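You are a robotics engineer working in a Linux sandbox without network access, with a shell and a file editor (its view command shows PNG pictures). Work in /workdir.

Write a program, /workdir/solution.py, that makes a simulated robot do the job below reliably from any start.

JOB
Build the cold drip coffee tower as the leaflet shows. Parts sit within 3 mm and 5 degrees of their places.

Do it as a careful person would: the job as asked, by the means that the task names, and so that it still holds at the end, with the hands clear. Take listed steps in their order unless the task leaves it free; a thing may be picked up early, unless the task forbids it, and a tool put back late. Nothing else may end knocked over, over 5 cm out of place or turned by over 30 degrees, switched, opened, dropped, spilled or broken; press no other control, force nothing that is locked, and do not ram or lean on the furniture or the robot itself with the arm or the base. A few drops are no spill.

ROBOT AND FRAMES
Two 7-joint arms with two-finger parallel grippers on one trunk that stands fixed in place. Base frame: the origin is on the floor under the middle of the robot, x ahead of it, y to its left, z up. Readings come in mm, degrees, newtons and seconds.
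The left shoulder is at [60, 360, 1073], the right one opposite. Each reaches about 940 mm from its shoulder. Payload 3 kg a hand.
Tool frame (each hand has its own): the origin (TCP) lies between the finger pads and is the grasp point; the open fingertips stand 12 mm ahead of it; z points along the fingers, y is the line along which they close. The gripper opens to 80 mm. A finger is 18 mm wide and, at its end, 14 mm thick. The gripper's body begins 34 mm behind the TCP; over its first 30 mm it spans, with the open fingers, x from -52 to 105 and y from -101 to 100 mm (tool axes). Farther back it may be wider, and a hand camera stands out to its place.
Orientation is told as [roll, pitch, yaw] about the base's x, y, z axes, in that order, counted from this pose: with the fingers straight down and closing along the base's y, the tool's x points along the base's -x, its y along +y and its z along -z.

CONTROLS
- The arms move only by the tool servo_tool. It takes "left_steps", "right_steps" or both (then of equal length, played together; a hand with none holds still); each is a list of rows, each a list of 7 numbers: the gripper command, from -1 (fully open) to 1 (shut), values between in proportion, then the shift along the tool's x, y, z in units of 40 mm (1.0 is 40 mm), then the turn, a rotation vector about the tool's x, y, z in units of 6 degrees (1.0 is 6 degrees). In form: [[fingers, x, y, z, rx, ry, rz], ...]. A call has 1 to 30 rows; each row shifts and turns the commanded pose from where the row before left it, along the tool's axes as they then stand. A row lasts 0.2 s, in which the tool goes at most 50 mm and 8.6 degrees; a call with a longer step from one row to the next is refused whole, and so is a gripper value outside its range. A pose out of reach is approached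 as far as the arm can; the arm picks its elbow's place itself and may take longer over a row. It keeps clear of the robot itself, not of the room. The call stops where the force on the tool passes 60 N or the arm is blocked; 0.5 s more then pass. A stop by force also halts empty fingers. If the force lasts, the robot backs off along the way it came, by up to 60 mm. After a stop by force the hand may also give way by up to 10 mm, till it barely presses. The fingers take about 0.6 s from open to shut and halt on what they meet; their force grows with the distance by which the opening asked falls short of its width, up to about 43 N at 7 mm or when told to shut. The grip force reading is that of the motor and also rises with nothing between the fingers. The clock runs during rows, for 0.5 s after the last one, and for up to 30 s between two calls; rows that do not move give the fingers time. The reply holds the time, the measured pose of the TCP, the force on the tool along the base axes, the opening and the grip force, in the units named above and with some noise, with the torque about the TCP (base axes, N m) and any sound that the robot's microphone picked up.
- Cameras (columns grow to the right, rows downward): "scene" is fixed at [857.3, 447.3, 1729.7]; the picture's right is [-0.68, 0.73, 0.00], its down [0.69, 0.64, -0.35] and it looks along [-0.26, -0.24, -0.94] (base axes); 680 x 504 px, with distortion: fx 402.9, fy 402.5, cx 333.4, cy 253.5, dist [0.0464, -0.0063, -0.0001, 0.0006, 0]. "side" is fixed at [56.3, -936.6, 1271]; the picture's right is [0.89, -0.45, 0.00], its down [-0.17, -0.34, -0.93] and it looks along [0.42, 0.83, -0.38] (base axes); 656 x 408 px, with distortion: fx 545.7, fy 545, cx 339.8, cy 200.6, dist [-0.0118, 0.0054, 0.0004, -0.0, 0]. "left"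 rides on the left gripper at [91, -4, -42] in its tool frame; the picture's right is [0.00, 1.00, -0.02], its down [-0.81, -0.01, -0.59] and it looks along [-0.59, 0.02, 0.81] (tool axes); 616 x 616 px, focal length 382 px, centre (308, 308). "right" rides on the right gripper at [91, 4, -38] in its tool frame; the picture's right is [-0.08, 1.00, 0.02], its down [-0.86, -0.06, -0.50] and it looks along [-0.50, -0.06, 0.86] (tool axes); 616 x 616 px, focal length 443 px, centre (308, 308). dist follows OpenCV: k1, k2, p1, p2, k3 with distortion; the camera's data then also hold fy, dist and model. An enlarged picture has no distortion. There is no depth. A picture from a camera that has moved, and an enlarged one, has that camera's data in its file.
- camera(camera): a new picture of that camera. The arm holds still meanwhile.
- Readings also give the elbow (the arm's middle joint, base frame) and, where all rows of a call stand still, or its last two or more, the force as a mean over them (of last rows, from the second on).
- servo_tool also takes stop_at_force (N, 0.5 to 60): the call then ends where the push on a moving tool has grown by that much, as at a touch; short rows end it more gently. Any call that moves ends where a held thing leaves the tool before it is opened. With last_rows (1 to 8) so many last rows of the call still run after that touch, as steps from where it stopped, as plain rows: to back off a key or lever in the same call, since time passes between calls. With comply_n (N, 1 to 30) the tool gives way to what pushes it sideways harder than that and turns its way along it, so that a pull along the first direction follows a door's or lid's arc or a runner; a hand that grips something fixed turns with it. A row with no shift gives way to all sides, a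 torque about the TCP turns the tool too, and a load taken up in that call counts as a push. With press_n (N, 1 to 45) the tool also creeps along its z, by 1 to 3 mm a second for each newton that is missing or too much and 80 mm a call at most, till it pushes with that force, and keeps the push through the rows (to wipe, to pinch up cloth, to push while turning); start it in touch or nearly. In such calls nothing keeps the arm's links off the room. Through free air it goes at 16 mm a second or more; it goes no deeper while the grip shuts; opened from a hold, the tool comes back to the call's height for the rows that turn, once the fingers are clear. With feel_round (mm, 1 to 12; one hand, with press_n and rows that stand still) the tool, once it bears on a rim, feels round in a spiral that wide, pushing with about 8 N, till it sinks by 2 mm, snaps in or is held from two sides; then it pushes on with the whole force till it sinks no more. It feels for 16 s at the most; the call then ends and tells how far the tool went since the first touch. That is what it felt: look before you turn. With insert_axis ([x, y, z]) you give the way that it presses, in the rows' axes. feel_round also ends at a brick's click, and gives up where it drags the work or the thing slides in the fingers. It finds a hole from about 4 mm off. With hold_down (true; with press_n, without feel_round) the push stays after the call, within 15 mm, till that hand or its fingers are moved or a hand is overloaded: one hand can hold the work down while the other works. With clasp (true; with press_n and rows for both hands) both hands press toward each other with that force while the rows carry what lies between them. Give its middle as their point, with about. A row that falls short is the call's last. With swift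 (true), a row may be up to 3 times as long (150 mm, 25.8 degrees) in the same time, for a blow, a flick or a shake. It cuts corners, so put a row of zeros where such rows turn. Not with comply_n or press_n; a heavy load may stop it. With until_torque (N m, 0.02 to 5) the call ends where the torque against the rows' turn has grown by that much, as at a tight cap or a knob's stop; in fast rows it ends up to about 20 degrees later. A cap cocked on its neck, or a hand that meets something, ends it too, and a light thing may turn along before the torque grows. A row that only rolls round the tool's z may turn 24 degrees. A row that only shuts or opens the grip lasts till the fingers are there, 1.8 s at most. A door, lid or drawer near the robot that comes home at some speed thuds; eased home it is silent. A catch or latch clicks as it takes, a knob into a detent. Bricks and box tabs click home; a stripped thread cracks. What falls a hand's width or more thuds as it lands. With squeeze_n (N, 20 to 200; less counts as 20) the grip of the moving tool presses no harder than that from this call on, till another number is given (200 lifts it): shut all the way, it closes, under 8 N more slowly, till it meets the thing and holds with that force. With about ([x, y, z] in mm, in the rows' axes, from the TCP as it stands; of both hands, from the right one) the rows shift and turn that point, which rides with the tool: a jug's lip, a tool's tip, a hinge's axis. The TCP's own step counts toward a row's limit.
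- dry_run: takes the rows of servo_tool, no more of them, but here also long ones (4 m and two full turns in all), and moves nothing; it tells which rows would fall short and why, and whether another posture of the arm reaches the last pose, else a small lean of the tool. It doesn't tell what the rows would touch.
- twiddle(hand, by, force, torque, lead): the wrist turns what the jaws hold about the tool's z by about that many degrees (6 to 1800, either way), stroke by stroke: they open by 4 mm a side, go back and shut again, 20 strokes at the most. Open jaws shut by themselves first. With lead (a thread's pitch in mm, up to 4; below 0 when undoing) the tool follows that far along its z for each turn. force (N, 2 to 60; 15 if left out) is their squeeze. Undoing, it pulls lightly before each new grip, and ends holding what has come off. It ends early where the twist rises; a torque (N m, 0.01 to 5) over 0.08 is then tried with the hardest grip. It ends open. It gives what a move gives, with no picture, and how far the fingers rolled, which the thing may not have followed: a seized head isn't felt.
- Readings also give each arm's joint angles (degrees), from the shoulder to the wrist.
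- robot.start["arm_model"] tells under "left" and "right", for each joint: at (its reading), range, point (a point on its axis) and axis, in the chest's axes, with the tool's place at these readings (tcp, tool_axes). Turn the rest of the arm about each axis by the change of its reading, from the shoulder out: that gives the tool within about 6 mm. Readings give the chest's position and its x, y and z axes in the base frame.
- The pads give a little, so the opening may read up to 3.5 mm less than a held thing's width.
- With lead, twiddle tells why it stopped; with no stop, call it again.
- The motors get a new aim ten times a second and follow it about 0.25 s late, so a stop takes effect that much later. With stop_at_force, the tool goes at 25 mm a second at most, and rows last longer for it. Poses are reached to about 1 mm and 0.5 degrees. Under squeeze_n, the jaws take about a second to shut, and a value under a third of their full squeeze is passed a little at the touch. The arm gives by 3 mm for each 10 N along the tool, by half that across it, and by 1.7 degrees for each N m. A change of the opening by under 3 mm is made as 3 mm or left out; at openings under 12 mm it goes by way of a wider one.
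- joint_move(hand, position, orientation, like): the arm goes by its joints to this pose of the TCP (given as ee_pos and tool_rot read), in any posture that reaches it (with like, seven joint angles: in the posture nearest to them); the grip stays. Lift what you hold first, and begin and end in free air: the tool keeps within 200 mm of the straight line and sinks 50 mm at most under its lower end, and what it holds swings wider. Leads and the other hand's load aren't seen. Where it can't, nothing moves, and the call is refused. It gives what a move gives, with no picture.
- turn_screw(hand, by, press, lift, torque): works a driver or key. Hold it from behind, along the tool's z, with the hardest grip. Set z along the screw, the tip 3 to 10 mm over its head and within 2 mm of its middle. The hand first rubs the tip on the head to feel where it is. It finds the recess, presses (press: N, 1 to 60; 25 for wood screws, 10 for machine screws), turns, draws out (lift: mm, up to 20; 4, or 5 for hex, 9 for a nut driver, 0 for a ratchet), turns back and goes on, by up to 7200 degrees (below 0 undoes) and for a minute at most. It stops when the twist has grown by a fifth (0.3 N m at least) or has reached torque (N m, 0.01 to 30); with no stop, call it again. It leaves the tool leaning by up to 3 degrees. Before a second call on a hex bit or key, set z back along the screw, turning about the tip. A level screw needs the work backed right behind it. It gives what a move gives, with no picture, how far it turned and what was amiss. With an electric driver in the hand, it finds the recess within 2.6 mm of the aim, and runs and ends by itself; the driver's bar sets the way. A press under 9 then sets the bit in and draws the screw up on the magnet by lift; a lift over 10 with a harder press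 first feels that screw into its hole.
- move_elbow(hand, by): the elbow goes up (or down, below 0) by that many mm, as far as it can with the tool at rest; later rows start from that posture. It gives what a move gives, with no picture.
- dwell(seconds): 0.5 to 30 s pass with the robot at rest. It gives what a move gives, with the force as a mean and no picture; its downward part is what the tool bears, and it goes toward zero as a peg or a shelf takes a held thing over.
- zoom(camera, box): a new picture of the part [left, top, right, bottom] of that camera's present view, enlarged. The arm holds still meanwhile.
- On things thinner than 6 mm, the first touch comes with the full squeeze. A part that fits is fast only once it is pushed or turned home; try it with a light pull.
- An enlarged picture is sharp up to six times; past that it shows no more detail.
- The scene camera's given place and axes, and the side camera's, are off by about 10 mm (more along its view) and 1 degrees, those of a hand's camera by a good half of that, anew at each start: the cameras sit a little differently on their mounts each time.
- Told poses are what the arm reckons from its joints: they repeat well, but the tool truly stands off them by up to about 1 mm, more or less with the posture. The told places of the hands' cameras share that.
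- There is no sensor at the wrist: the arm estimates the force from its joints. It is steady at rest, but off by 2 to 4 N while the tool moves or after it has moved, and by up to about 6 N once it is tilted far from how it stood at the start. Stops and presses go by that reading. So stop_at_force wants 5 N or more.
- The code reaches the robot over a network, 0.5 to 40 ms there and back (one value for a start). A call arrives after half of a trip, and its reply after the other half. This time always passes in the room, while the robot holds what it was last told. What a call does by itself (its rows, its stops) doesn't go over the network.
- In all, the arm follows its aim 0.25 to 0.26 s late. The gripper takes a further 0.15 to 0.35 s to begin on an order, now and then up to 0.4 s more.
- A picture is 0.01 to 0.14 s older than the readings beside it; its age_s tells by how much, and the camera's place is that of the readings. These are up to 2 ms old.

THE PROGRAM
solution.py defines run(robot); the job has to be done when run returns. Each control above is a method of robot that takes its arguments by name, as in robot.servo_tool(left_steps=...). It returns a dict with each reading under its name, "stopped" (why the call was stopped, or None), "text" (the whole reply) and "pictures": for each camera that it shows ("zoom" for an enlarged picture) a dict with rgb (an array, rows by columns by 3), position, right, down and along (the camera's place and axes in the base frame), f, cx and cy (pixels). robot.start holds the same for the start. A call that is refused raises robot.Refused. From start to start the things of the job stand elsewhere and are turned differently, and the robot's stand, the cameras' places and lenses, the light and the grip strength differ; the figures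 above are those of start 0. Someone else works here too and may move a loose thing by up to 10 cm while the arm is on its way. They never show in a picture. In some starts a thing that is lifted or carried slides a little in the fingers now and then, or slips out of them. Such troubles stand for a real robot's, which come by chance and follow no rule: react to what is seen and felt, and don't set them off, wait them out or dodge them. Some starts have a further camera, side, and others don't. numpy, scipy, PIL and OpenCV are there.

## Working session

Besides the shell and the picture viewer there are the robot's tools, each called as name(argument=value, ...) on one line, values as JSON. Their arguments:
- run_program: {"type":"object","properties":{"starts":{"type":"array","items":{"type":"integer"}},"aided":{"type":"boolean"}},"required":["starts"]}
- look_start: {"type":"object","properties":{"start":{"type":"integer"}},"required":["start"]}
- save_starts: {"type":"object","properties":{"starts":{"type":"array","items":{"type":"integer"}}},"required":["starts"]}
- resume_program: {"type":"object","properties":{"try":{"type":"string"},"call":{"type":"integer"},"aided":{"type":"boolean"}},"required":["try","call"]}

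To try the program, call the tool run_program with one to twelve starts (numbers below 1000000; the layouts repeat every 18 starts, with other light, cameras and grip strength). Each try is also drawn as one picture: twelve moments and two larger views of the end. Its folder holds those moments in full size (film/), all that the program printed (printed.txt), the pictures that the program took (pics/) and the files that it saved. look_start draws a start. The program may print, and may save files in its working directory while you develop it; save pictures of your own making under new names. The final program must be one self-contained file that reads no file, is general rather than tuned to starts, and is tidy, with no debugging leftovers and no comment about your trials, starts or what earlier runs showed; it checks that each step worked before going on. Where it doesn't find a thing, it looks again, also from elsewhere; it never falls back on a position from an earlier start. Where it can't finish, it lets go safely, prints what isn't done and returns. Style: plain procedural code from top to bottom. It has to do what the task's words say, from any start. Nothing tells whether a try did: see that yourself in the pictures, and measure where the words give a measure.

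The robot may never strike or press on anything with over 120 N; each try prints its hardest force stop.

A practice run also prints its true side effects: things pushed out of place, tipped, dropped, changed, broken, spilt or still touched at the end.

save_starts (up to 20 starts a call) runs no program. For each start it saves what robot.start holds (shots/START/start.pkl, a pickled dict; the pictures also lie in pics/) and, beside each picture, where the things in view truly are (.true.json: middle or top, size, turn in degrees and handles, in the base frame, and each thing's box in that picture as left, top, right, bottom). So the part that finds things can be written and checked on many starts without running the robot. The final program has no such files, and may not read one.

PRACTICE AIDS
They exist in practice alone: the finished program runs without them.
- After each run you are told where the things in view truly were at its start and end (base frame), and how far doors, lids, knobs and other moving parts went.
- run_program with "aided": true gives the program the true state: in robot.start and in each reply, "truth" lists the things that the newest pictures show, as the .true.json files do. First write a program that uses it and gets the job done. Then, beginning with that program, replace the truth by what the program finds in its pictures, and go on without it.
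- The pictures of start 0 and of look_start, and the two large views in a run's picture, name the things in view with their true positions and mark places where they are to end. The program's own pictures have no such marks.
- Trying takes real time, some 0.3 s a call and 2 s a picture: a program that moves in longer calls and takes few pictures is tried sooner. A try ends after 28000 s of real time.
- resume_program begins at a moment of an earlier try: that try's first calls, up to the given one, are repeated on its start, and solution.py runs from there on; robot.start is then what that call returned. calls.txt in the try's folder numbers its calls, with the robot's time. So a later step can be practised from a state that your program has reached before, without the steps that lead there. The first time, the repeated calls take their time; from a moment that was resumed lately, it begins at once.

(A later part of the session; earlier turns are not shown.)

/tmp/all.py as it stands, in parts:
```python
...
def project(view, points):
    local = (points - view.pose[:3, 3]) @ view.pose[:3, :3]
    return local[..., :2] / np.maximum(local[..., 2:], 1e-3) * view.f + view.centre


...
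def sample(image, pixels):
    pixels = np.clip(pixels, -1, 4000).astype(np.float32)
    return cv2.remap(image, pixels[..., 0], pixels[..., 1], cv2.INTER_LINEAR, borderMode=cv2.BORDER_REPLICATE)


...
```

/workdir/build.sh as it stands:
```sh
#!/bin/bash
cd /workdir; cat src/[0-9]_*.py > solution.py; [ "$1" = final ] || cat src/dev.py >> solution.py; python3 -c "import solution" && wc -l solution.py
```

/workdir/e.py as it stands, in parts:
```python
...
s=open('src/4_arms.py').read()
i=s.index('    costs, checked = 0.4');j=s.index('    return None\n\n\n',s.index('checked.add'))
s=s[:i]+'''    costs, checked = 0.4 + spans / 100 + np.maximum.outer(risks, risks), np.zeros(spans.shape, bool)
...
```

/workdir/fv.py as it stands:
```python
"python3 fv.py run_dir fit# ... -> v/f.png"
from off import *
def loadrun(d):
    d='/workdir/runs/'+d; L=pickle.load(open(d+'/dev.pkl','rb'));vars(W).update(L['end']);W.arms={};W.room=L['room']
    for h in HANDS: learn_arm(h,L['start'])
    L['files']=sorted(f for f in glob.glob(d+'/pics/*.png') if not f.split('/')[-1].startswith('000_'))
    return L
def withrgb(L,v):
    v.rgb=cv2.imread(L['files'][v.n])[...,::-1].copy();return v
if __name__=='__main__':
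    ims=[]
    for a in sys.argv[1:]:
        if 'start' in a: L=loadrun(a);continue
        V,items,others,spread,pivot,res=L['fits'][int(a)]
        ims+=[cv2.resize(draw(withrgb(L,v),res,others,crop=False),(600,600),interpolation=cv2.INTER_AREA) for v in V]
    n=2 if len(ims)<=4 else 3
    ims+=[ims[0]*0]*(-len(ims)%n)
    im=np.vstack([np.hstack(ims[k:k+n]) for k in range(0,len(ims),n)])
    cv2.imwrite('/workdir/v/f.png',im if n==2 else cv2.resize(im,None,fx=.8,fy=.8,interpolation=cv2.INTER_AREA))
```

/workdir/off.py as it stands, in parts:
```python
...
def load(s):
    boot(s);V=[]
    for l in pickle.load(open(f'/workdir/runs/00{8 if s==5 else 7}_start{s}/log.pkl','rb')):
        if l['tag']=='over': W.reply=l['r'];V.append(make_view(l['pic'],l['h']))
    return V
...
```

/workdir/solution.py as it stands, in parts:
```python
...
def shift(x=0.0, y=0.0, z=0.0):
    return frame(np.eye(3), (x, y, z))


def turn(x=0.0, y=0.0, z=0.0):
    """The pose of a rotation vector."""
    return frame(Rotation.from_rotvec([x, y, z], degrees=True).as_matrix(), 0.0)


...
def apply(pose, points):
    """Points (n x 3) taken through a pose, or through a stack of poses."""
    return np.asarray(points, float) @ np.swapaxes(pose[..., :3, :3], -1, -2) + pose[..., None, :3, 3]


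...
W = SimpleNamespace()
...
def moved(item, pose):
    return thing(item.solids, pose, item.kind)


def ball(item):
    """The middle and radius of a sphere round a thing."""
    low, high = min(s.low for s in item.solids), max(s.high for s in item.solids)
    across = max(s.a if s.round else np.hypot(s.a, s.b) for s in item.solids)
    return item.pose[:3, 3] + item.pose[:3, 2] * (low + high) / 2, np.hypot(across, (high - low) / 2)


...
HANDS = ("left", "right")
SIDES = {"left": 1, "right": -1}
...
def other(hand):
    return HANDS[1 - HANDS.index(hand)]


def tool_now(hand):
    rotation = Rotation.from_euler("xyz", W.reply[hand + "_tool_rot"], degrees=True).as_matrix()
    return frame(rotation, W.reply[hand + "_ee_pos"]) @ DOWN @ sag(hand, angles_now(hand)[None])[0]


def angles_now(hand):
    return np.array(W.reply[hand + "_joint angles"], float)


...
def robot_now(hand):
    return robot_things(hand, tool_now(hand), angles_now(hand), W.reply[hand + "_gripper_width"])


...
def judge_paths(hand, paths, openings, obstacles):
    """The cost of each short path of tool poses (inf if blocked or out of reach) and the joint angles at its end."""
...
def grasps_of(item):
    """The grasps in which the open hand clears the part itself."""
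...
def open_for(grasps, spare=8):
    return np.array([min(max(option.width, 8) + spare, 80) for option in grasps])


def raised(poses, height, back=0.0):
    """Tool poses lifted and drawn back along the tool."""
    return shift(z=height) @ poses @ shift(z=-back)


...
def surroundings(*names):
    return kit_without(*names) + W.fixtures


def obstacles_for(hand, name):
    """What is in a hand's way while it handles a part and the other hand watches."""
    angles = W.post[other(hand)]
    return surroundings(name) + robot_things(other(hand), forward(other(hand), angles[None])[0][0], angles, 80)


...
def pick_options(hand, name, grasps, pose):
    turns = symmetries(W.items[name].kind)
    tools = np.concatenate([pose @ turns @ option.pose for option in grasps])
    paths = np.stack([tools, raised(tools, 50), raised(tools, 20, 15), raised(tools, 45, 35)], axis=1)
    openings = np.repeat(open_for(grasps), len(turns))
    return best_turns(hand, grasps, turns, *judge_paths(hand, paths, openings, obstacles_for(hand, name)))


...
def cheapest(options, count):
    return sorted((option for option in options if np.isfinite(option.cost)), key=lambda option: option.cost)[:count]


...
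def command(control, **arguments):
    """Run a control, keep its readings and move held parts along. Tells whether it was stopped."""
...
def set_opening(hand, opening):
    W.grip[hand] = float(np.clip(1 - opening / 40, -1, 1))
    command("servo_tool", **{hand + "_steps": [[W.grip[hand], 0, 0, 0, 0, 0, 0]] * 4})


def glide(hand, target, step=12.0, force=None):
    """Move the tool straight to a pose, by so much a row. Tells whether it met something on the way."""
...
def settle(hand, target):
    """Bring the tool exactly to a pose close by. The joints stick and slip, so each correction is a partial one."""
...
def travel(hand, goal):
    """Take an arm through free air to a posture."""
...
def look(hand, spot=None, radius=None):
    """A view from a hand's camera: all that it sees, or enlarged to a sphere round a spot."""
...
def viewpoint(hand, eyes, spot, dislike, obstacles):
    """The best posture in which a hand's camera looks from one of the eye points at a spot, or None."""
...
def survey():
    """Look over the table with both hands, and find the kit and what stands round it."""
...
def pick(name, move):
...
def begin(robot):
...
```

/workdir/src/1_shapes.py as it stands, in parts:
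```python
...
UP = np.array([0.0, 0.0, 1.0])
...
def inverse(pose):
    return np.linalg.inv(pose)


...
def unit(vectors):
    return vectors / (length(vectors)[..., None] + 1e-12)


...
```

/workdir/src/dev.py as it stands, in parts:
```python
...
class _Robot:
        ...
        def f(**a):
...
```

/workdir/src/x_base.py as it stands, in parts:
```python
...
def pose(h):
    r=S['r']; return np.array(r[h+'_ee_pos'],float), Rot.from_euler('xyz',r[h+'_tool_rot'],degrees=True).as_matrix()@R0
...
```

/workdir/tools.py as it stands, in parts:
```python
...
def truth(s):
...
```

run_program(starts=[0,2,3,5], aided=true)

```text
start 0: the program ran to its end; ended at 212 s after 188 calls; force stops 0; side effects: dt side0 is still touched; picture: runs/012_start0/film.png
truly, at the start (base frame, mm): tower base middle [718.0, 95.0, 704.0], turned -94.0 degrees; tower upright middle [663.0, 351.0, 696.0], turned -3.0 degrees; tower upright middle [621.0, 432.0, 696.0], turned -7.0 degrees; pale shelf middle [896.0, 431.0, 697.0], turned -3.0 degrees; dark shelf middle [564.0, 81.0, 697.0], turned -92.0 degrees; glass carafe middle [639.0, 223.0, 731.0], turned 110.0 degrees; grounds glass middle [550.0, -39.0, 720.0], turned -7.0 degrees; shower screen middle [815.0, -113.0, 704.0], turned -76.0 degrees; water tank middle [576.0, -165.0, 732.0], turned -131.0 degrees; drip valve middle [787.0, -39.0, 755.0], turned 66.0 degrees; tank lid middle [653.0, -63.0, 700.0], turned -168.0 degrees; knock rod middle [608.0, -353.0, 724.0], turned -83.0 degrees; knock box middle [745.0, -355.0, 755.0], turned -112.0 degrees; valve holder middle [787.0, -39.0, 704.0], turned -72.0 degrees; leaflet middle [949.0, 150.0, 825.0], turned -88.0 degrees; door lever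 middle [327.0, 640.0, 982.0], turned to -0.0 degrees (shut 0.0, open 40.0)
truly, at the end (base frame, mm): tower base middle [718.0, 95.0, 704.0], turned -94.0 degrees; tower upright middle [439.0, 336.0, 1134.0], turned -90.0 degrees; tower upright middle [621.0, 432.0, 696.0], turned -7.0 degrees; pale shelf middle [896.0, 431.0, 697.0], turned -3.0 degrees; dark shelf middle [564.0, 81.0, 697.0], turned -92.0 degrees; glass carafe middle [639.0, 223.0, 731.0], turned 110.0 degrees; grounds glass middle [550.0, -39.0, 720.0], turned -7.0 degrees; shower screen middle [815.0, -113.0, 704.0], turned -76.0 degrees; water tank middle [576.0, -165.0, 732.0], turned -131.0 degrees; drip valve middle [787.0, -39.0, 755.0], turned 66.0 degrees; tank lid middle [653.0, -63.0, 700.0], turned -168.0 degrees; knock rod middle [608.0, -353.0, 724.0], turned -83.0 degrees; door lever middle [327.0, 640.0, 982.0], turned to -0.0 degrees (shut 0.0, open 40.0); knock box middle [745.0, -355.0, 755.0], turned -112.0 degrees
truly, parts that move: door lever turns from 0 (shut) to 40 (open) degrees: -0 at the start, -0 to -0 on the way, -0 at the end
['Not done: the first upright does not go into its seat']

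start 2: the program ran to its end; ended at 561 s after 414 calls; force stops 0; side effects: none; picture: runs/012_start2/film.png
truly, at the start (base frame, mm): tower base middle [730.0, 76.0, 777.0], turned 113.0 degrees; tower upright middle [659.0, 332.0, 770.0], turned 1.0 degrees; tower upright middle [684.0, 437.0, 770.0], turned -27.0 degrees; pale shelf middle [573.0, 119.0, 770.0], turned -65.0 degrees; dark shelf middle [850.0, 241.0, 770.0], turned -71.0 degrees; glass carafe middle [669.0, -111.0, 806.0], turned -56.0 degrees; grounds glass middle [621.0, -220.0, 794.0], turned -92.0 degrees; shower screen middle [579.0, -97.0, 777.0], turned -108.0 degrees; water tank middle [889.0, -262.0, 807.0], turned -174.0 degrees; drip valve middle [848.0, -39.0, 830.0], turned 133.0 degrees; tank lid middle [733.0, -203.0, 773.0], turned -78.0 degrees; knock rod middle [666.0, -491.0, 779.0], turned -126.0 degrees; door lever middle [374.0, 618.0, 1058.0], turned to -0.0 degrees (shut 0.0, open 40.0); valve holder middle [848.0, -39.0, 777.0], turned -60.0 degrees; knock box middle [834.0, -460.0, 811.0], turned -61.0 degrees; tumbler middle [899.0, 466.0, 811.0], turned 62.0 degrees
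truly, at the end (base frame, mm): tower base middle [730.0, 77.0, 777.0], turned 113.0 degrees; tower upright middle [756.0, 18.0, 884.0], turned -67.0 degrees; tower upright middle [704.0, 137.0, 884.0], turned -67.0 degrees; pale shelf middle [730.0, 78.0, 890.0], turned -67.0 degrees; dark shelf middle [730.0, 78.0, 984.0], turned -67.0 degrees; glass carafe middle [730.0, 78.0, 828.0], turned -3.0 degrees; grounds glass middle [730.0, 78.0, 916.0], turned -115.0 degrees; shower screen middle [729.0, 77.0, 940.0], turned -68.0 degrees; water tank middle [805.0, -269.0, 807.0], turned -174.0 degrees; drip valve middle [848.0, -39.0, 830.0], turned 133.0 degrees; tank lid middle [733.0, -203.0, 773.0], turned -78.0 degrees; door lever middle [374.0, 618.0, 1058.0], turned to -0.0 degrees (shut 0.0, open 40.0)
truly, parts that move: door lever turns from 0 (shut) to 40 (open) degrees: -0 at the start, -0 to -0 on the way, -0 at the end; door turns from 0 (shut) to 100 (open) degrees: 0 at the start, 0 to 0 on the way, 0 at the end
['Not done: the fingers missed the water tank']

start 3: the program ran to its end; ended at 219 s after 186 calls; force stops 0; side effects: dt side0 is still touched; picture: runs/012_start3/film.png
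truly, at the start (base frame, mm): tower base middle [799.0, -36.0, 769.0], turned -95.0 degrees; tower upright middle [616.0, 67.0, 759.0], turned -95.0 degrees; tower upright middle [812.0, 342.0, 759.0], turned -36.0 degrees; pale shelf middle [771.0, 227.0, 761.0], turned -1.0 degrees; dark shelf middle [809.0, 125.0, 761.0], turned 12.0 degrees; glass carafe middle [659.0, -108.0, 801.0], turned 80.0 degrees; grounds glass middle [605.0, -267.0, 788.0], turned -149.0 degrees; shower screen middle [704.0, -339.0, 769.0], turned 76.0 degrees; water tank middle [684.0, -198.0, 802.0], turned -170.0 degrees; drip valve middle [810.0, -192.0, 829.0], turned 164.0 degrees; tank lid middle [873.0, -365.0, 764.0], turned -42.0 degrees; knock rod middle [641.0, -617.0, 811.0], turned -113.0 degrees; door lever middle [403.0, 582.0, 1100.0], turned to -0.0 degrees (shut 0.0, open 40.0); valve holder middle [810.0, -192.0, 769.0], turned -93.0 degrees; knock box middle [849.0, -556.0, 844.0], turned -65.0 degrees
truly, at the end (base frame, mm): tower base middle [799.0, -35.0, 769.0], turned -95.0 degrees; tower upright middle [537.0, 328.0, 1210.0], turned -52.0 degrees; tower upright middle [812.0, 342.0, 759.0], turned -36.0 degrees; pale shelf middle [771.0, 227.0, 761.0], turned -1.0 degrees; dark shelf middle [809.0, 125.0, 761.0], turned 12.0 degrees; glass carafe middle [659.0, -108.0, 801.0], turned 80.0 degrees; grounds glass middle [605.0, -267.0, 788.0], turned -149.0 degrees; shower screen middle [704.0, -339.0, 769.0], turned 76.0 degrees; water tank middle [684.0, -198.0, 802.0], turned -170.0 degrees; drip valve middle [810.0, -192.0, 829.0], turned 164.0 degrees; tank lid middle [873.0, -365.0, 764.0], turned -42.0 degrees; door lever middle [403.0, 582.0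, 1100.0], turned to -0.0 degrees (shut 0.0, open 40.0)
truly, parts that move: door lever turns from 0 (shut) to 40 (open) degrees: -0 at the start, -0 to -0 on the way, -0 at the end; door turns from 0 (shut) to 100 (open) degrees: 0 at the start, 0 to 0 on the way, 0 at the end
['Not done: the first upright does not go into its seat']

start 5: the program ran to its end; ended at 216 s after 140 calls; force stops 0; side effects: dt carafe is still touched; picture: runs/012_start5/film.png
truly, at the start (base frame, mm): tower base middle [804.0, 32.0, 770.0], turned 172.0 degrees; tower upright middle [696.0, 262.0, 761.0], turned -6.0 degrees; tower upright middle [684.0, 370.0, 761.0], turned -21.0 degrees; pale shelf middle [595.0, 37.0, 762.0], turned -90.0 degrees; dark shelf middle [799.0, 165.0, 762.0], turned -177.0 degrees; glass carafe middle [635.0, -130.0, 804.0], turned -136.0 degrees; grounds glass middle [736.0, -156.0, 790.0], turned -89.0 degrees; shower screen middle [594.0, -268.0, 770.0], turned 104.0 degrees; water tank middle [817.0, -210.0, 805.0], turned 63.0 degrees; drip valve middle [832.0, -122.0, 833.0], turned -146.0 degrees; tank lid middle [747.0, -305.0, 765.0], turned 142.0 degrees; valve holder middle [832.0, -122.0, 770.0], turned -91.0 degrees; door lever middle [349.0, 619.0, 1097.0], turned to -0.0 degrees (shut 0.0, open 40.0); knock rod middle [685.0, -546.0, 809.0], turned -122.0 degrees
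truly, at the end (base frame, mm): tower base middle [805.0, 32.0, 770.0], turned 172.0 degrees; tower upright middle [741.0, 41.0, 896.0], turned -8.0 degrees; tower upright middle [868.0, 23.0, 896.0], turned -8.0 degrees; pale shelf middle [595.0, 37.0, 762.0], turned -90.0 degrees; dark shelf middle [799.0, 165.0, 762.0], turned -177.0 degrees; glass carafe middle [537.0, 326.0, 1161.0], turned 88.0 degrees; grounds glass middle [736.0, -156.0, 790.0], turned -89.0 degrees; shower screen middle [594.0, -268.0, 770.0], turned 104.0 degrees; water tank middle [817.0, -210.0, 805.0], turned 63.0 degrees; drip valve middle [832.0, -122.0, 833.0], turned -146.0 degrees; tank lid middle [747.0, -305.0, 765.0], turned 142.0 degrees; door lever middle [349.0, 619.0, 1097.0], turned to -0.0 degrees (shut 0.0, open 40.0)
truly, parts that move: door lever turns from 0 (shut) to 40 (open) degrees: -0 at the start, -0 to -0 on the way, -0 at the end; door turns from 0 (shut) to 100 (open) degrees: 0 at the start, 0 to 0 on the way, 0 at the end
['Not done: a move was refused (it found no way there; nothing moved)']
```

```bash
cd /workdir; for s in 0 3; do echo == $s; grep -A32 "^PLACE" runs/012_start$s/dev.txt | grep -v swing | cut -c1-150; grep HIT runs/012_start$s/dev.txt | cut -c1-100| tail -5; done; echo == 2;  grep -v "fit#\|swing\|pick" runs/012_start2/dev.txt | cut -c1-150 | sed -n '/PICK pale/,$p'; tail -12 runs/012_start2/dev.txt | cut -c1-200; tail -8 runs/012_start5/dev.txt
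```

```text
== 0
PLACE first upright l[9,0,126 t75 ^ w30]1.4 t 103.2 state 1 call 57
   fit#1 base ['l13', 'r14'] sh 0.69 n 354 [ 0.7  5.3  1.   0.   0.  -0.1] dbt 0.4
   fit#2 base ['l13'] sh 0.69 n 33 [-0.  0. -0.  0.  0.  0.] dbt 0.8
   fit#3 base ['r14'] sh 0.66 n 321 [ 2.4  0.1 -0.1  0.   0.   0. ] dbt 0.8
   fit#4 upright ['l13', 'r14'] sh 0.50 n 319 [-0.7  1.  -3.3 -1.3  1.6 -1. ] dbt 0.8
   fit#5 upright ['l13', 'r14'] sh 0.50 n 317 [-1.1  0.5 -3.9 -1.4  1.9 -1.1] dbt 0.8
   fit#6 upright ['l13', 'r14'] sh 0.51 n 324 [ 0.2  0.4  0.5 -0.4 -0.3  0.3] dbt 0.4
   fit#7 upright ['l13', 'r14'] sh 0.43 n 343 [-2.6  0.2 -4.1 -1.8  0.1  0.3] dbt 0.7
   fit#8 upright ['l13', 'r14'] sh 0.43 n 343 [ 0.1  0.   0.  -0.6  0.   0.1] dbt 0.7
   glide l 117.4 line_up [ -3.9 -75.6 -45.8] left [ 0.1 -0.8 -0.1] 0.3 dF [-0.9 -0.3  1.6] w 30.4 
   fit#9 base ['l15', 'r16'] sh 0.61 n 369 [ 0.2  0.4 -0.2  0.   0.   0. ] dbt 0.5
   fit#10 base ['l15'] sh 1.00 n 14 [-0.1  0.  -0.   0.   0.   0. ] dbt 0.8
   fit#11 base ['r16'] sh 0.60 n 355 [ 0.6  0.6 -0.3  0.   0.   0. ] dbt 0.7
   fit#12 upright ['l15', 'r16'] sh 0.60 n 391 [ 1.2 -0.4  2.9 -0.  -1.2  1. ] dbt 0.3
   fit#13 upright ['l15', 'r16'] sh 0.58 n 395 [ 1.5  0.1  3.5  0.1 -1.6  1.2] dbt 0.4
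   fit#14 upright ['l15', 'r16'] sh 0.58 n 397 [ 0.  0.  0. -0. -0.  0.] dbt 0.4
   fit#15 upright ['l15', 'r16'] sh 0.58 n 396 [ 1.5  0.1  3.6  0.1 -1.6  1.2] dbt 0.4
   fit#16 upright ['l15', 'r16'] sh 0.58 n 397 [ 0.  0.  0. -0. -0.  0.] dbt 0.4
   glide l 120.6 enter [  0.   0. -12.] left [ -0.1  -0.1 -11.8] 0.1 dF [0.  0.  1.1] w 30.4 HIT
   glide l 121.4 enter [-0.1 -0.1  0.2] left [-0.1 -0.2  0.2] 0.0 dF [0. 0. 0.] w 30.4 
   fit#17 base ['l17', 'r18'] sh 0.64 n 368 [ 0.2  0.2 -0.1  0.   0.  -0. ] dbt 0.4
   fit#18 base ['l17'] sh 0.88 n 16 [-0.1  0.  -0.1  0.   0.   0. ] dbt 0.8
   fit#19 base ['r18'] sh 0.63 n 355 [ 0.6  0.5 -0.2  0.   0.   0. ] dbt 0.7
   fit#20 upright ['l17', 'r18'] sh 0.59 n 395 [-0.1  0.2  0.5 -0.  -0.2  0.2] dbt 0.4
   fit#21 upright ['l17', 'r18'] sh 0.60 n 397 [-0.8  0.1  0.5 -0.1 -0.1  0.2] dbt 0.4
   fit#22 upright ['l17', 'r18'] sh 0.61 n 395 [ 0.4  0.1 -0.  -0.  -0.1  0.1] dbt 0.4
   fit#23 upright ['l17', 'r18'] sh 0.59 n 395 [-0.1  0.3  0.5 -0.  -0.2  0.2] dbt 0.4
   fit#24 upright ['l17', 'r18'] sh 0.58 n 397 [ 0.1  0.1  0.1  0.  -0.   0. ] dbt 0.4
   glide l 128.2 enter [  0.   0. -12.] left [ -0.   -0.2 -12. ] 0.0 dF [-0.1 -0.4  0.8] w 30.4 HIT
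   glide l 172.5 enter [  0.   0. -12.] left [ -0.6  -0.2 -12.3] 0.4 dF [ 0.1 -0.5 -0.3] w 30.4 HIT
   glide l 181.8 enter [  0.   0. -12.] left [ -0.1   0.2 -12.1] 0.2 dF [ 0.4 -0.1 -0.4] w 30.4 HIT
   glide l 191.2 enter [  0.   0. -12.] left [  0.2  -0.3 -12. ] 0.2 dF [ 0.4 -0.5  0.3] w 30.4 HIT
   glide l 200.3 enter [  0.   0. -12.] left [ -0.5   0.6 -11.5] 0.1 dF [0.  0.1 1.2] w 30.4 HIT
   glide l 207.9 enter [  0.   0. -12.] left [ -0.4  -0.2 -12. ] 0.1 dF [-0.4  0.2  0.8] w 30.4 HIT
== 3
PLACE first upright l[9,0,107 t60 v w63]1.1 t 103.1 state 1 call 56
   fit#1 base ['l13', 'r14'] sh 0.81 n 207 [ 0.4  3.7 -0.8  0.   0.   0.1] dbt 0.4
   fit#2 base ['l13'] sh 0.91 n 11 [ 0.1 -0.  -0.   0.   0.   0. ] dbt 0.9
   fit#3 base ['r14'] sh 0.80 n 196 [-0.2 -0.   0.1  0.   0.   0. ] dbt 0.9
   fit#4 upright ['l13', 'r14'] sh 0.58 n 301 [-0.2 -0.7 -1.6  0.8  0.3  0.7] dbt 0.3
   fit#5 upright ['l13', 'r14'] sh 0.58 n 301 [-0.2 -0.7 -1.6  0.9  0.3  0.7] dbt 0.3
   fit#6 upright ['l13', 'r14'] sh 0.59 n 300 [ 0.  -0.  -0.   0.1  0.   0.1] dbt 0.3
   fit#7 upright ['l13', 'r14'] sh 0.58 n 301 [-0.2 -0.7 -1.6  0.9  0.3  0.7] dbt 0.3
   fit#8 upright ['l13', 'r14'] sh 0.59 n 300 [ 0.  -0.  -0.   0.1  0.   0.1] dbt 0.3
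   glide l 112.8 line_up [ -4.5 -65.2 -69.1] left [1.  0.3 1.1] 0.3 dF [-0.2 -0.3  0.7] w 63.6 
   fit#9 base ['l15', 'r16'] sh 0.79 n 294 [-0.4 -0.2  0.3  0.   0.  -0.1] dbt 0.3
   fit#10 base ['l15'] sh 0.97 n 74 [ 0.2 -0.   0.2  0.   0.   0. ] dbt 0.6
   fit#11 base ['r16'] sh 0.71 n 220 [-0.4 -0.1 -0.1  0.   0.   0. ] dbt 0.9
   fit#12 upright ['l15', 'r16'] sh 0.51 n 362 [-0.  -0.2  0.2 -0.3  0.3  0.3] dbt 0.3
   fit#13 upright ['l15', 'r16'] sh 0.51 n 362 [-0.  -0.2  0.2 -0.3  0.3  0.3] dbt 0.3
   fit#14 upright ['l15', 'r16'] sh 0.51 n 361 [-0. -0.  0. -0.  0.  0.] dbt 0.3
   fit#15 upright ['l15', 'r16'] sh 0.51 n 362 [-0.  -0.2  0.2 -0.3  0.3  0.3] dbt 0.3
   fit#16 upright ['l15', 'r16'] sh 0.51 n 361 [-0. -0.  0. -0.  0.  0.] dbt 0.3
   glide l 121.3 enter [  0.   0. -12.] left [-0.2  0.3 -8.6] 0.3 dF [ 0.  -0.4  2.2] w 63.6 HIT
   glide l 122.3 enter [-0.2  0.3  3.4] left [ 0.1 -0.4 -0.1] 0.2 dF [-1.2  0.7 -1.7] w 63.6 
   fit#17 base ['l17', 'r18'] sh 0.78 n 298 [-0.2  0.  -0.1  0.   0.   0.1] dbt 0.2
   fit#18 base ['l17'] sh 1.00 n 73 [ 0.4 -0.   0.4  0.   0.   0. ] dbt 0.6
   fit#19 base ['r18'] sh 0.75 n 223 [-0.5 -0.1 -0.3  0.   0.   0. ] dbt 0.9
   fit#20 upright ['l17', 'r18'] sh 0.53 n 362 [-0.2  0.1 -0.  -0.  -0.   0. ] dbt 0.3
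   fit#21 upright ['l17', 'r18'] sh 0.54 n 362 [-0.3  0.1  0.  -0.  -0.   0. ] dbt 0.3
   fit#22 upright ['l17', 'r18'] sh 0.53 n 361 [ 0.  0. -0.  0. -0. -0.] dbt 0.3
   fit#23 upright ['l17', 'r18'] sh 0.54 n 362 [-0.3  0.1 -0.  -0.  -0.   0. ] dbt 0.3
   fit#24 upright ['l17', 'r18'] sh 0.53 n 361 [ 0.  0. -0.  0. -0. -0.] dbt 0.3
   glide l 128.3 enter [  0.   0. -12.] left [-0.5 -0.4 -9.1] 0.1 dF [ 0.6 -0.4  2.2] w 63.6 HIT
   glide l 129.1 enter [-0.5 -0.4  2.9] left [0.7 0.1 0.4] 0.1 dF [-0.4  0.4 -1.5] w 63.6 
   fit#25 base ['l19', 'r20'] sh 0.80 n 298 [-0.2  0.1 -0.6  0.   0.  -0. ] dbt 0.2
   glide l 180.7 enter [  0.   0. -12.] left [ -0.1  -0.2 -11.3] 0.2 dF [-0.3 -0.1  1.5] w 63.6 HIT
   glide l 189.1 enter [  0.   0. -12.] left [  0.4  -0.9 -10.8] 0.1 dF [-0.1 -0.4  1.3] w 63.6 HIT
   glide l 197.3 enter [  0.   0. -12.] left [  0.   -0.7 -11.1] 0.1 dF [0.1 0.8 0.9] w 63.6 HIT
   glide l 206.9 enter [  0.   0. -12.] left [ 0.9  0.3 -9.5] 0.2 dF [0.1 0.3 1.4] w 63.6 HIT
   glide l 214.2 enter [  0.   0. -12.] left [-0.6  0.1 -9.6] 0.4 dF [-0.1 -0.3  1.8] w 63.6 HIT
== 2
PICK pale shelf r[39,0,15 t15 ^ w66]0.8 t 252.5 state 6 call 169
   grip pale shelf 66.8 66.4 49.7 True
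HAND_OVER pale shelf l[-36,26,6 t90 - w13]0.8 t 273.7 state 7 call 184
   glide l 291.7 hand_over [-18.  -23.8 -18.3] left [0.5 0.2 0.4] 0.3 dF [ 1.9 -0.1  2.6] w 25.3 
   grip pale shelf 13.7 13.7 50.1 True
   glide r 301.2 hand_over [-17.5 -26.   51.2] left [-0.5  0.1 -0.5] 0.0 dF [0.8 1.7 0.1] w 74.3 
PLACE pale shelf l[-36,26,6 t90 - w13]2.9 t 303.3 state 8 call 208
   glide l 314.7 line_up [ 73.2  32.6 -28.4] left [-0.2 -0.8  0.6] 0.3 dF [-0.4 -2.2  0.9] w 13.7 
   glide l 324.7 enter [  0.   0. -12.] left [-0.1  0.2 -0.5] 0.0 dF [ 0.9 -0.6  1. ] w 13.7 
   glide l 326.0 line_up [-0.4 -0.7 -7.7] left [-0.4 -0.6 -0.1] 0.4 dF [-0.5  0.1 -0.4] w 13.7 
   glide l 333.9 enter [  0.   0. -12.] left [-0.4 -0.9 -0.1] 0.0 dF [ 1.2 -1.2  2.2] w 13.7 
   glide l 340.0 place [  0.    0.  -81.3] left [-0.5 -0.3  0.2] 0.0 dF [0.1 1.4 0.3] w 13.7 
   glide l 342.9 place [ -0.5  -0.3 -10.8] left [-0.7  0.1 -8.3] 0.2 dF [-1.2 -0.8 -0.6] w 13.7 HIT
  before release pale shelf off [-0.2 -0.9  0.4] ang 0.7 ('TRUE err', array([ 0.1,  0.7, -0.2]), 'tilt', 1, 'foot 122.1')
   glide l 348.3 place [-73.4 -31.8   9.3] left [-0.  -0.6  0.4] 0.0 dF [ 0.4  0.8 -0.9] w 17.6 
  after release pale shelf off [-0.4  0.8  0.3] ang 0.4 ('TRUE err', array([ 0.4,  1.2, -0.2]), 'tilt', 0, 'foot 122.1')
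PICK grounds glass l[0,0,53 t15 v w60]0.5 t 348.3 state 9 call 241
   grip grounds glass 60.1 59.4 50.2 True
PLACE grounds glass l[0,0,53 t15 v w60]1.7 t 370.0 state 10 call 256
   glide l 381.6 line_up [   3.3  -21.2 -105.8] left [-0.3 -1.3 -1. ] 0.2 dF [1.2 0.5 0.5] w 59.4 
   glide l 383.3 line_up [-0.5 -3.1 -1.2] left [0.5 0.4 0.8] 0.1 dF [ 0.9  0.5 -1. ] w 59.4 
   glide l 391.7 enter [  0.   0. -12.] left [ 0.2  0.5 -8.5] 0.3 dF [ 0.  -0.5 -0.5] w 59.4 HIT
   glide l 392.6 enter [0.2 0.5 3.5] left [-0.2 -0.5  0.3] 0.2 dF [ 1.6  1.4 -1.7] w 59.4 
   glide l 401.0 enter [  0.   0. -12.] left [ 0.2  0.5 -8.4] 0.1 dF [-1.  -1.   1.7] w 59.4 HIT
   glide l 401.9 enter [0.2 0.5 3.6] left [-0.5 -0.5  0.1] 0.5 dF [ 0.3  1.6 -2.6] w 59.4 
   glide l 409.6 enter [  0.   0. -12.] left [-0.2  0.4 -9.6] 0.1 dF [-0.1  1.   2.4] w 59.4 HIT
   glide l 410.3 enter [-0.2  0.4  2.4] left [0.  0.2 0.3] 0.0 dF [ 0.4 -1.3 -2.7] w 59.4 
   glide l 420.8 enter [  0.   0. -12.] left [-0.3  0.1 -0.6] 0.2 dF [-1.3  2.   4.2] w 59.4 
   glide l 422.8 place [ 0.   0.  -9.1] left [-0.2 -0.1 -9. ] 0.3 dF [ 0.6 -0.3 -1.5] w 59.2 HIT
  before release grounds glass off [0.4 0.6 1.1] ang 1.1 ('TRUE err', array([0.5, 1.5, 1. ]), 'tilt', 3, 'foot 124.1')
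   glide l 428.7 place [-5.8 17.4 87.9] left [ 0.2 -0.1  0.2] 0.0 dF [ 0.3 -0.7 -2.1] w 64.3 
  after release grounds glass off [-0.2  1.  -1.4] ang 0.1 ('TRUE err', array([ 0.3,  0.5, -0.9]), 'tilt', 0, 'foot 124.1')
PICK shower screen l[0,0,32 t15 v w8]0.4 t 428.7 state 11 call 312
   grip shower screen 8.9 7.4 49.8 True
PLACE shower screen l[0,0,32 t15 v w8]3.2 t 448.2 state 12 call 327
   glide l 458.2 line_up [  13.1  -16.8 -104.6] left [-0.7 -1.3 -0.7] 0.3 dF [-0.7 -0.3 -1.1] w 7.4 
   glide l 468.3 enter [  0.   0. -12.] left [-1.3  0.9  0.9] 0.1 dF [0.5 0.4 0.9] w 7.4 
   glide l 469.4 place [ 0.   0.  -6.7] left [ 0.7 -0.8  0.2] 0.0 dF [ 0.1 -0.8 -0.2] w 7.4 
   glide l 472.0 place [  0.7  -0.8 -10.8] left [-0.1 -0.3 -8. ] 0.0 dF [ 1.5 -0.1  1.5] w 7.4 HIT
  before release shower screen off [-0.7 -0.7 -0.3] ang 0.5 ('TRUE err', array([-0.2,  0.5,  1. ]), 'tilt', 0, 'foot 165.9')
   glide l 477.4 place [-13.1  16.1  87.3] left [-0.2  0.  -0.2] 0.0 dF [-1.3  0.9 -4.3] w 12.5 
  after release shower screen off [-0.7 -0.6 -0.4] ang 0.4 ('TRUE err', array([-0.5,  0.6,  0.8]), 'tilt', 0, 'foot 165.9')
PICK dark shelf l[0,0,15 t15 v w66]1.6 t 477.4 state 13 call 350
   grip dark shelf 66.8 66.4 49.4 True
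PLACE dark shelf l[0,0,15 t15 v w66]0.4 t 497.9 state 14 call 366
   glide l 508.1 line_up [   8.3  -19.9 -105.3] left [ 0.2  0.7 -0.7] 0.2 dF [ 0.5  1.7 -0.2] w 66.4 
   glide l 513.1 enter [  0.   0. -12.] left [ 0.3  0.5 -9.1] 0.1 dF [-0.7 -0.2  3. ] w 66.4 HIT
   glide l 513.8 enter [0.3 0.5 2.9] left [-0.4 -0.8 -0.2] 0.0 dF [ 2.6  1.8 -3.9] w 66.4 
   glide l 518.5 enter [  0.   0. -12.] left [  0.2   0.5 -10.1] 0.0 dF [0.5 0.4 2. ] w 66.4 HIT
   glide l 519.2 enter [0.2 0.5 1.9] left [-0.4 -0.5  0.6] 0.1 dF [ 0.  -0.1 -0.4] w 66.4 
   glide l 529.2 enter [  0.   0. -12.] left [-0.3  0.5  1.1] 0.5 dF [-2.2 -0.7  0.9] w 66.4 
   glide l 530.4 place [ 0.   0.  -7.7] left [ 0.5  0.6 -0.3] 0.2 dF [-0.5  0.3  1.7] w 66.4 
   glide l 532.2 place [  0.5   0.6 -11.3] left [  0.9   0.5 -11. ] 0.4 dF [0.6 0.1 0.1] w 66.4 HIT
  before release dark shelf off [-0.1  0.2  3.1] ang 0.6 ('TRUE err', array([-0.3,  0.2,  0. ]), 'tilt', 1, 'foot 217.8')
   glide l 537.5 place [-9.2 18.3 87.3] left [-0.   0.6 -0.5] 0.0 dF [ 1.7  0.3 -1. ] w 70.3 
  after release dark shelf off [-1.5  3.3  2.8] ang 0.9 ('TRUE err', array([0.3, 0.5, 0.7]), 'tilt', 0, 'foot 218.8')
PICK water tank r[-1,0,76 t30 v w68]0.5 t 541.0 state 15 call 403
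   grip water tank 69.0 77.0 0.0 False
Not done: the fingers missed the water tank
   swing r 545.3 [ 873. -266.  916.] [  8.  47.  -2.  81.  13.  22. -19.] dq 1 w 77.3
   fit#248 water tank ['r97'] sh 0.49 n 680 [ 0.2  0.9 -0.3  0.   0.   0. ] dbt 0.3
   fit#249 water tank ['r97'] sh 0.49 n 680 [ 0.2  0.9 -0.3  0.   0.   0. ] dbt 0.3
   fit#250 water tank ['r97'] sh 0.48 n 680 [ 0.  0. -0.  0.  0.  0.] dbt 0.3
   fit#251 water tank ['r97'] sh 0.49 n 680 [ 0.3  0.9 -0.3  0.   0.   0. ] dbt 0.3
   fit#252 water tank ['r97'] sh 0.48 n 680 [ 0.  0. -0.  0.  0.  0.] dbt 0.3
   glide r 549.4 pick [ 14.3   4.4 -52.5] left [-0.2 -0.1 -0.9] 0.1 dF [-1.6  0.2  0.4] w 77.3 
   glide r 551.8 pick [  2.8   0.8 -23.3] left [  1.4   1.  -14.2] 0.6 dF [ 0.9 -1.4  1.1] w 77.3 HIT
   grip water tank 69.0 77.0 0.0 False
   glide r 558.1 pick [ 0.  0. 50.] left [ 0.2 -0.   0.8] 0.3 dF [-2.1 -0.4 -3. ] w 77.0 
Not done: the fingers missed the water tank
   swing r 561.2 [ 382. -395. 1169.] [-15. -33. -23. 148.  52.  95. -12.] dq 0 w 77.0
   glide l 206.5 pick [ 0.  0. 50.] left [-1.7 -0.9 -0.7] 0.0 dF [-0.8  1.  -1.3] w 52.6 
PLACE carafe l[7,0,88 t75 ^ w51]3.5 t 206.5 state 5 call 134
   swing l 209.4 [623. -60. 993.] [ 52.  51.   2.  66. -66. 102. -55.] dq 0 w 52.6
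   swing l 210.5 [599.  33. 928.] [ 45.  59.   3.  59. -49. 117. -39.] dq 2 w 52.6
   swing l 211.7 [ 555.  109. 1008.] [ 31.  51.   8.  57. -28. 136. -19.] dq 0 w 52.6
Not done: a move was refused (it found no way there; nothing moved)
   swing l 213.6 [ 450.  179. 1072.] [ 25.  26.   2.  90.  -5. 133.  -7.] dq 1 w 52.6
   swing l 216.0 [ 498.  337. 1158.] [ -3. -30.  -8. 145.  53.  60. -44.] dq 1 w 52.6
```

```bash
cd /workdir && python3 fv.py 012_start0 17 20 012_start3 17 20 012_start2 248; grep -n "!" runs/012_start*/dev.txt | cut -c1-250
```

```text
(no output)
```

View /workdir/v/f.png

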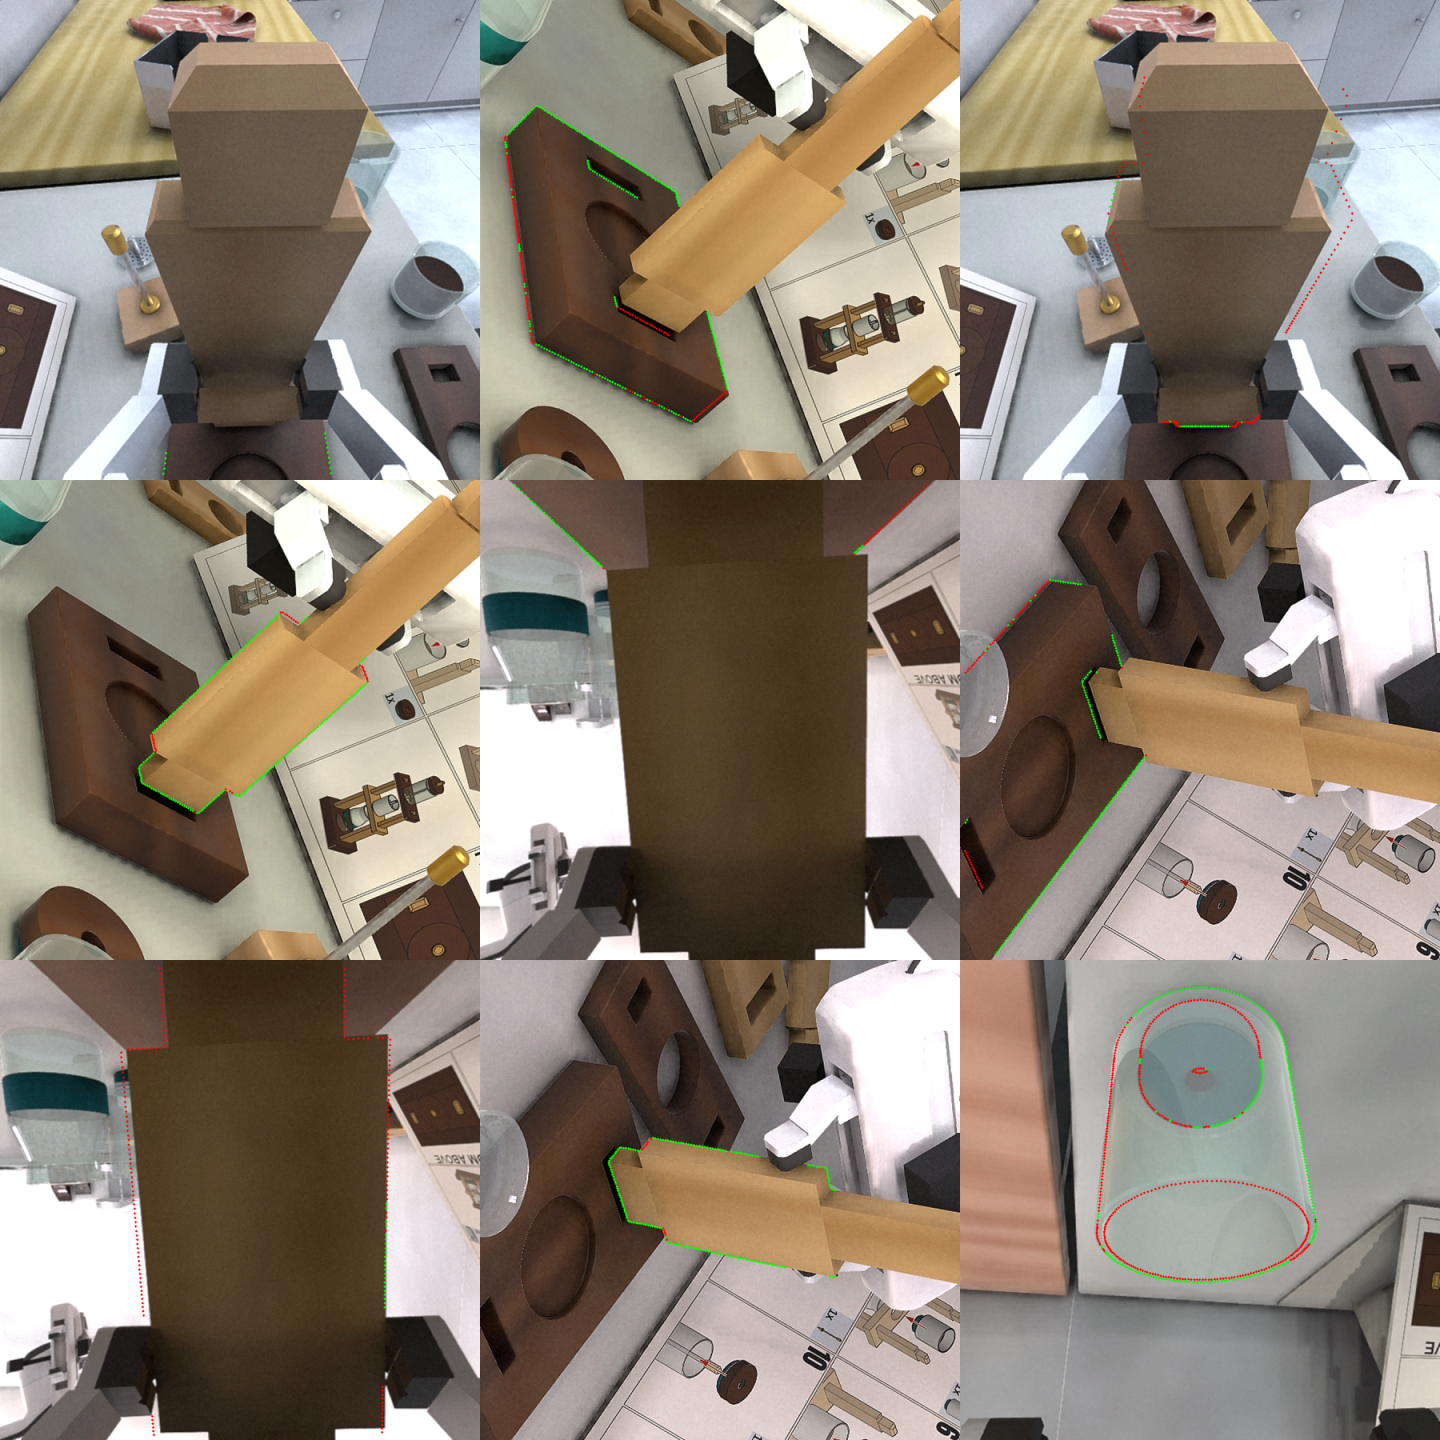

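```bash
cd /workdir && cat src/[0-9]_*.py > solution.py && cat >> solution.py <<'E'

def run(robot):
    import pickle
    begin(robot); survey(); out={}
    for name in ['first upright','carafe','grounds glass','shower screen','water tank','drip valve','tank lid','pale shelf']:
      try:
        it=W.items[name];G=grasps_of(it)
        G=[g for g in G if g.pose[2,3]>ball(moved(it,np.eye(4)))[0][2]*(1 if it.solids[0].round else 0)]
        m=cheapest([o for h in HANDS for o in pick_options(h,name,G,it.pose)],1)[0];h=m.hand;o=other(h)
        travel(o,W.post[o]);pick(name,m);back=tool_now(h);q0=angles_now(h)
        P=np.array([shift(520,40*SIDES[h],W.table+260)@turn(z=a)@W.held[h].pose for a in range(0,360,15)])
        c,q=judge_paths(h,P[:,None],np.full(len(P),80.),obstacles_for(h,name));travel(h,q[c.argmin()])
        it=W.items[name];top=max(s.high for s in it.solids);out[name]=[]
        for z,dirs in ((5,(0,180)),(5,(90,270)),(top-5,(0,180)),(top-5,(90,270))) if not it.solids[0].round else ((5,range(0,360,10)),(top-8,range(0,360,10))):
            if 'shelf' in name and z>5: break
            spot=apply(it.pose,[(0,0,z)])[0]
            eyes=np.array([apply(it.pose@turn(z=a),[(210,0,z+(150 if 'shelf' in name else 0))])[0] for a in dirs]*(300//len(dirs)))
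            a=viewpoint(o,eyes,spot,lambda p:0,surroundings()+robot_now(h))
            if a is None: continue
            travel(o,a);command('dwell',seconds=.6)
            for sp,r in ((spot,max(s.b for s in it.solids)+10),ball(it)):
                out[name].append((look(o,sp,r),it))
        out[name].append((look(h),it))
        travel(o,W.post[o]);travel(h,q0);settle(h,back);glide(h,raised(back,-52),2,force=6);set_opening(h,open_for([W.held.pop(h).grasp])[0]);glide(h,raised(back,0,20))
      except Setback as e: print(name,e)
    pickle.dump((out,W.wide,W.tall,W.white),open('x.pkl','wb'))
E
```

```text
(no output)
```

run_program(starts=[5])

```text
start 5: the program ran to its end; ended at 471 s after 341 calls; force stops 0; side effects: none; picture: runs/013_start5/film.png
truly, at the start (base frame, mm): tower base middle [804.0, 32.0, 770.0], turned 172.0 degrees; tower upright middle [696.0, 262.0, 761.0], turned -6.0 degrees; tower upright middle [684.0, 370.0, 761.0], turned -21.0 degrees; pale shelf middle [595.0, 37.0, 762.0], turned -90.0 degrees; dark shelf middle [799.0, 165.0, 762.0], turned -177.0 degrees; glass carafe middle [635.0, -130.0, 804.0], turned -136.0 degrees; grounds glass middle [736.0, -156.0, 790.0], turned -89.0 degrees; shower screen middle [594.0, -268.0, 770.0], turned 104.0 degrees; water tank middle [817.0, -210.0, 805.0], turned 63.0 degrees; drip valve middle [832.0, -122.0, 833.0], turned -146.0 degrees; tank lid middle [747.0, -305.0, 765.0], turned 142.0 degrees; valve holder middle [832.0, -122.0, 770.0], turned -91.0 degrees; door lever middle [349.0, 619.0, 1097.0], turned to -0.0 degrees (shut 0.0, open 40.0); knock rod middle [685.0, -546.0, 809.0], turned -122.0 degrees
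truly, at the end (base frame, mm): tower base middle [804.0, 32.0, 770.0], turned 172.0 degrees; tower upright middle [696.0, 262.0, 761.0], turned -6.0 degrees; tower upright middle [683.0, 370.0, 761.0], turned -21.0 degrees; pale shelf middle [595.0, 37.0, 762.0], turned -90.0 degrees; dark shelf middle [799.0, 165.0, 762.0], turned -177.0 degrees; glass carafe middle [635.0, -130.0, 804.0], turned -136.0 degrees; grounds glass middle [736.0, -156.0, 790.0], turned -89.0 degrees; shower screen middle [594.0, -268.0, 770.0], turned 104.0 degrees; water tank middle [817.0, -210.0, 805.0], turned 63.0 degrees; drip valve middle [831.0, -121.0, 833.0], turned -144.0 degrees; tank lid middle [747.0, -305.0, 765.0], turned 142.0 degrees; valve holder middle [831.0, -121.0, 770.0], turned -91.0 degrees; leaflet middle [1041.0, 42.0, 903.0], turned -88.0 degrees
truly, parts that move: door lever turns from 0 (shut) to 40 (open) degrees: -0 at the start, -0 to -0 on the way, -0 at the end; door turns from 0 (shut) to 100 (open) degrees: 0 at the start, 0 to 0 on the way, 0 at the end
```

```bash
cd /workdir && ./build.sh; cat > m2.py <<'E'
from off import *
out,W.wide,W.tall,W.white=pickle.load(open('runs/013_start5/x.pkl','rb'))
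T={t['name']:t for t in truth(5)};wide=T['tower base']['size'][0]/170;tall=T['tower upright']['size'][2]/231
def ort(v,it,z0,z1,half,res=8,axis=None):
    e=apply(inverse(it.pose),[v.pose[:3,3]])[0];u=unit(np.array([-e[1],e[0],0]))
    if not it.solids[0].round: u=np.round(u)
    a=np.arange(-half,half,1/res);b=np.arange(z1,z0,-1/res)
    P=a[None,:,None]*u*wide+b[:,None,None]*UP*tall
    im=sample(v.rgb,project(v,P@it.pose[:3,:3].T+it.pose[:3,3]))[...,::-1]
    im=np.clip(im*(150/np.median(im)),0,255).astype(np.uint8);ov=im.copy()
    for x in range(-half//5*5,half,5): cv2.line(ov,(int((x+half)*res),0),(int((x+half)*res),9999),(0,0,255) if x==0 else (255,0,0),1)
    for z in range(z0//5*5,z1,5): cv2.line(ov,(0,int((z1-z)*res)),(9999,int((z1-z)*res)),(255,0,0),1);cv2.putText(im,str(z),(0,int((z1-z)*res)),0,.4,(0,0,0),1)
    return cv2.addWeighted(im,.75,ov,.25,0)
def rows(R):
    w=max(sum(i.shape[1] for i in r) for r in R)
    return np.vstack([np.pad(np.hstack(r),((0,4),(0,w-sum(i.shape[1] for i in r)),(0,0))) for r in R])
if __name__=='__main__':
    print(wide,tall,W.wide,W.tall,{k:len(v) for k,v in out.items()},{k:t.get('size') for k,t in T.items()})
    U=out['first upright'];V=out['drip valve']
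    cv2.imwrite('v/f.png',rows([[ort(*U[0],-5,30,33,10),ort(*U[2],-5,30,15,10)],[ort(*U[4],200,235,33,10),ort(*U[6],200,235,15,10)],[ort(*V[1],-5,45,15,10),ort(*V[0],-5,45,15,10),ort(*V[3],85,135,15,10),ort(*V[2],85,135,15,10)]]))
E
python3 m2.py
```

```text
1585 solution.py
1.1058823529411765 1.155844155844156 1.0965440898639915 1.1525325948463407 {'first upright': 9, 'carafe': 5, 'grounds glass': 5, 'shower screen': 5, 'water tank': 5, 'drip valve': 5, 'tank lid': 5, 'pale shelf': 5} {'tower base': [188.0, 121.0, 32.0], 'tower upright': [13.0, 66.0, 267.0], 'pale shelf': [177.0, 66.0, 16.0], 'dark shelf': [177.0, 66.0, 16.0], 'glass carafe': [66.0, 66.0, 100.0], 'grounds glass': [60.0, 60.0, 72.0], 'shower screen': [50.0, 50.0, 32.0], 'water tank': [68.0, 68.0, 102.0], 'drip valve': [20.0, 20.0, 148.0], 'tank lid': [68.0, 67.0, 22.0], 'valve holder': [61.0, 61.0, 32.0], 'door lever': None, 'knock rod': [151.0, 28.0, 28.0]}
```

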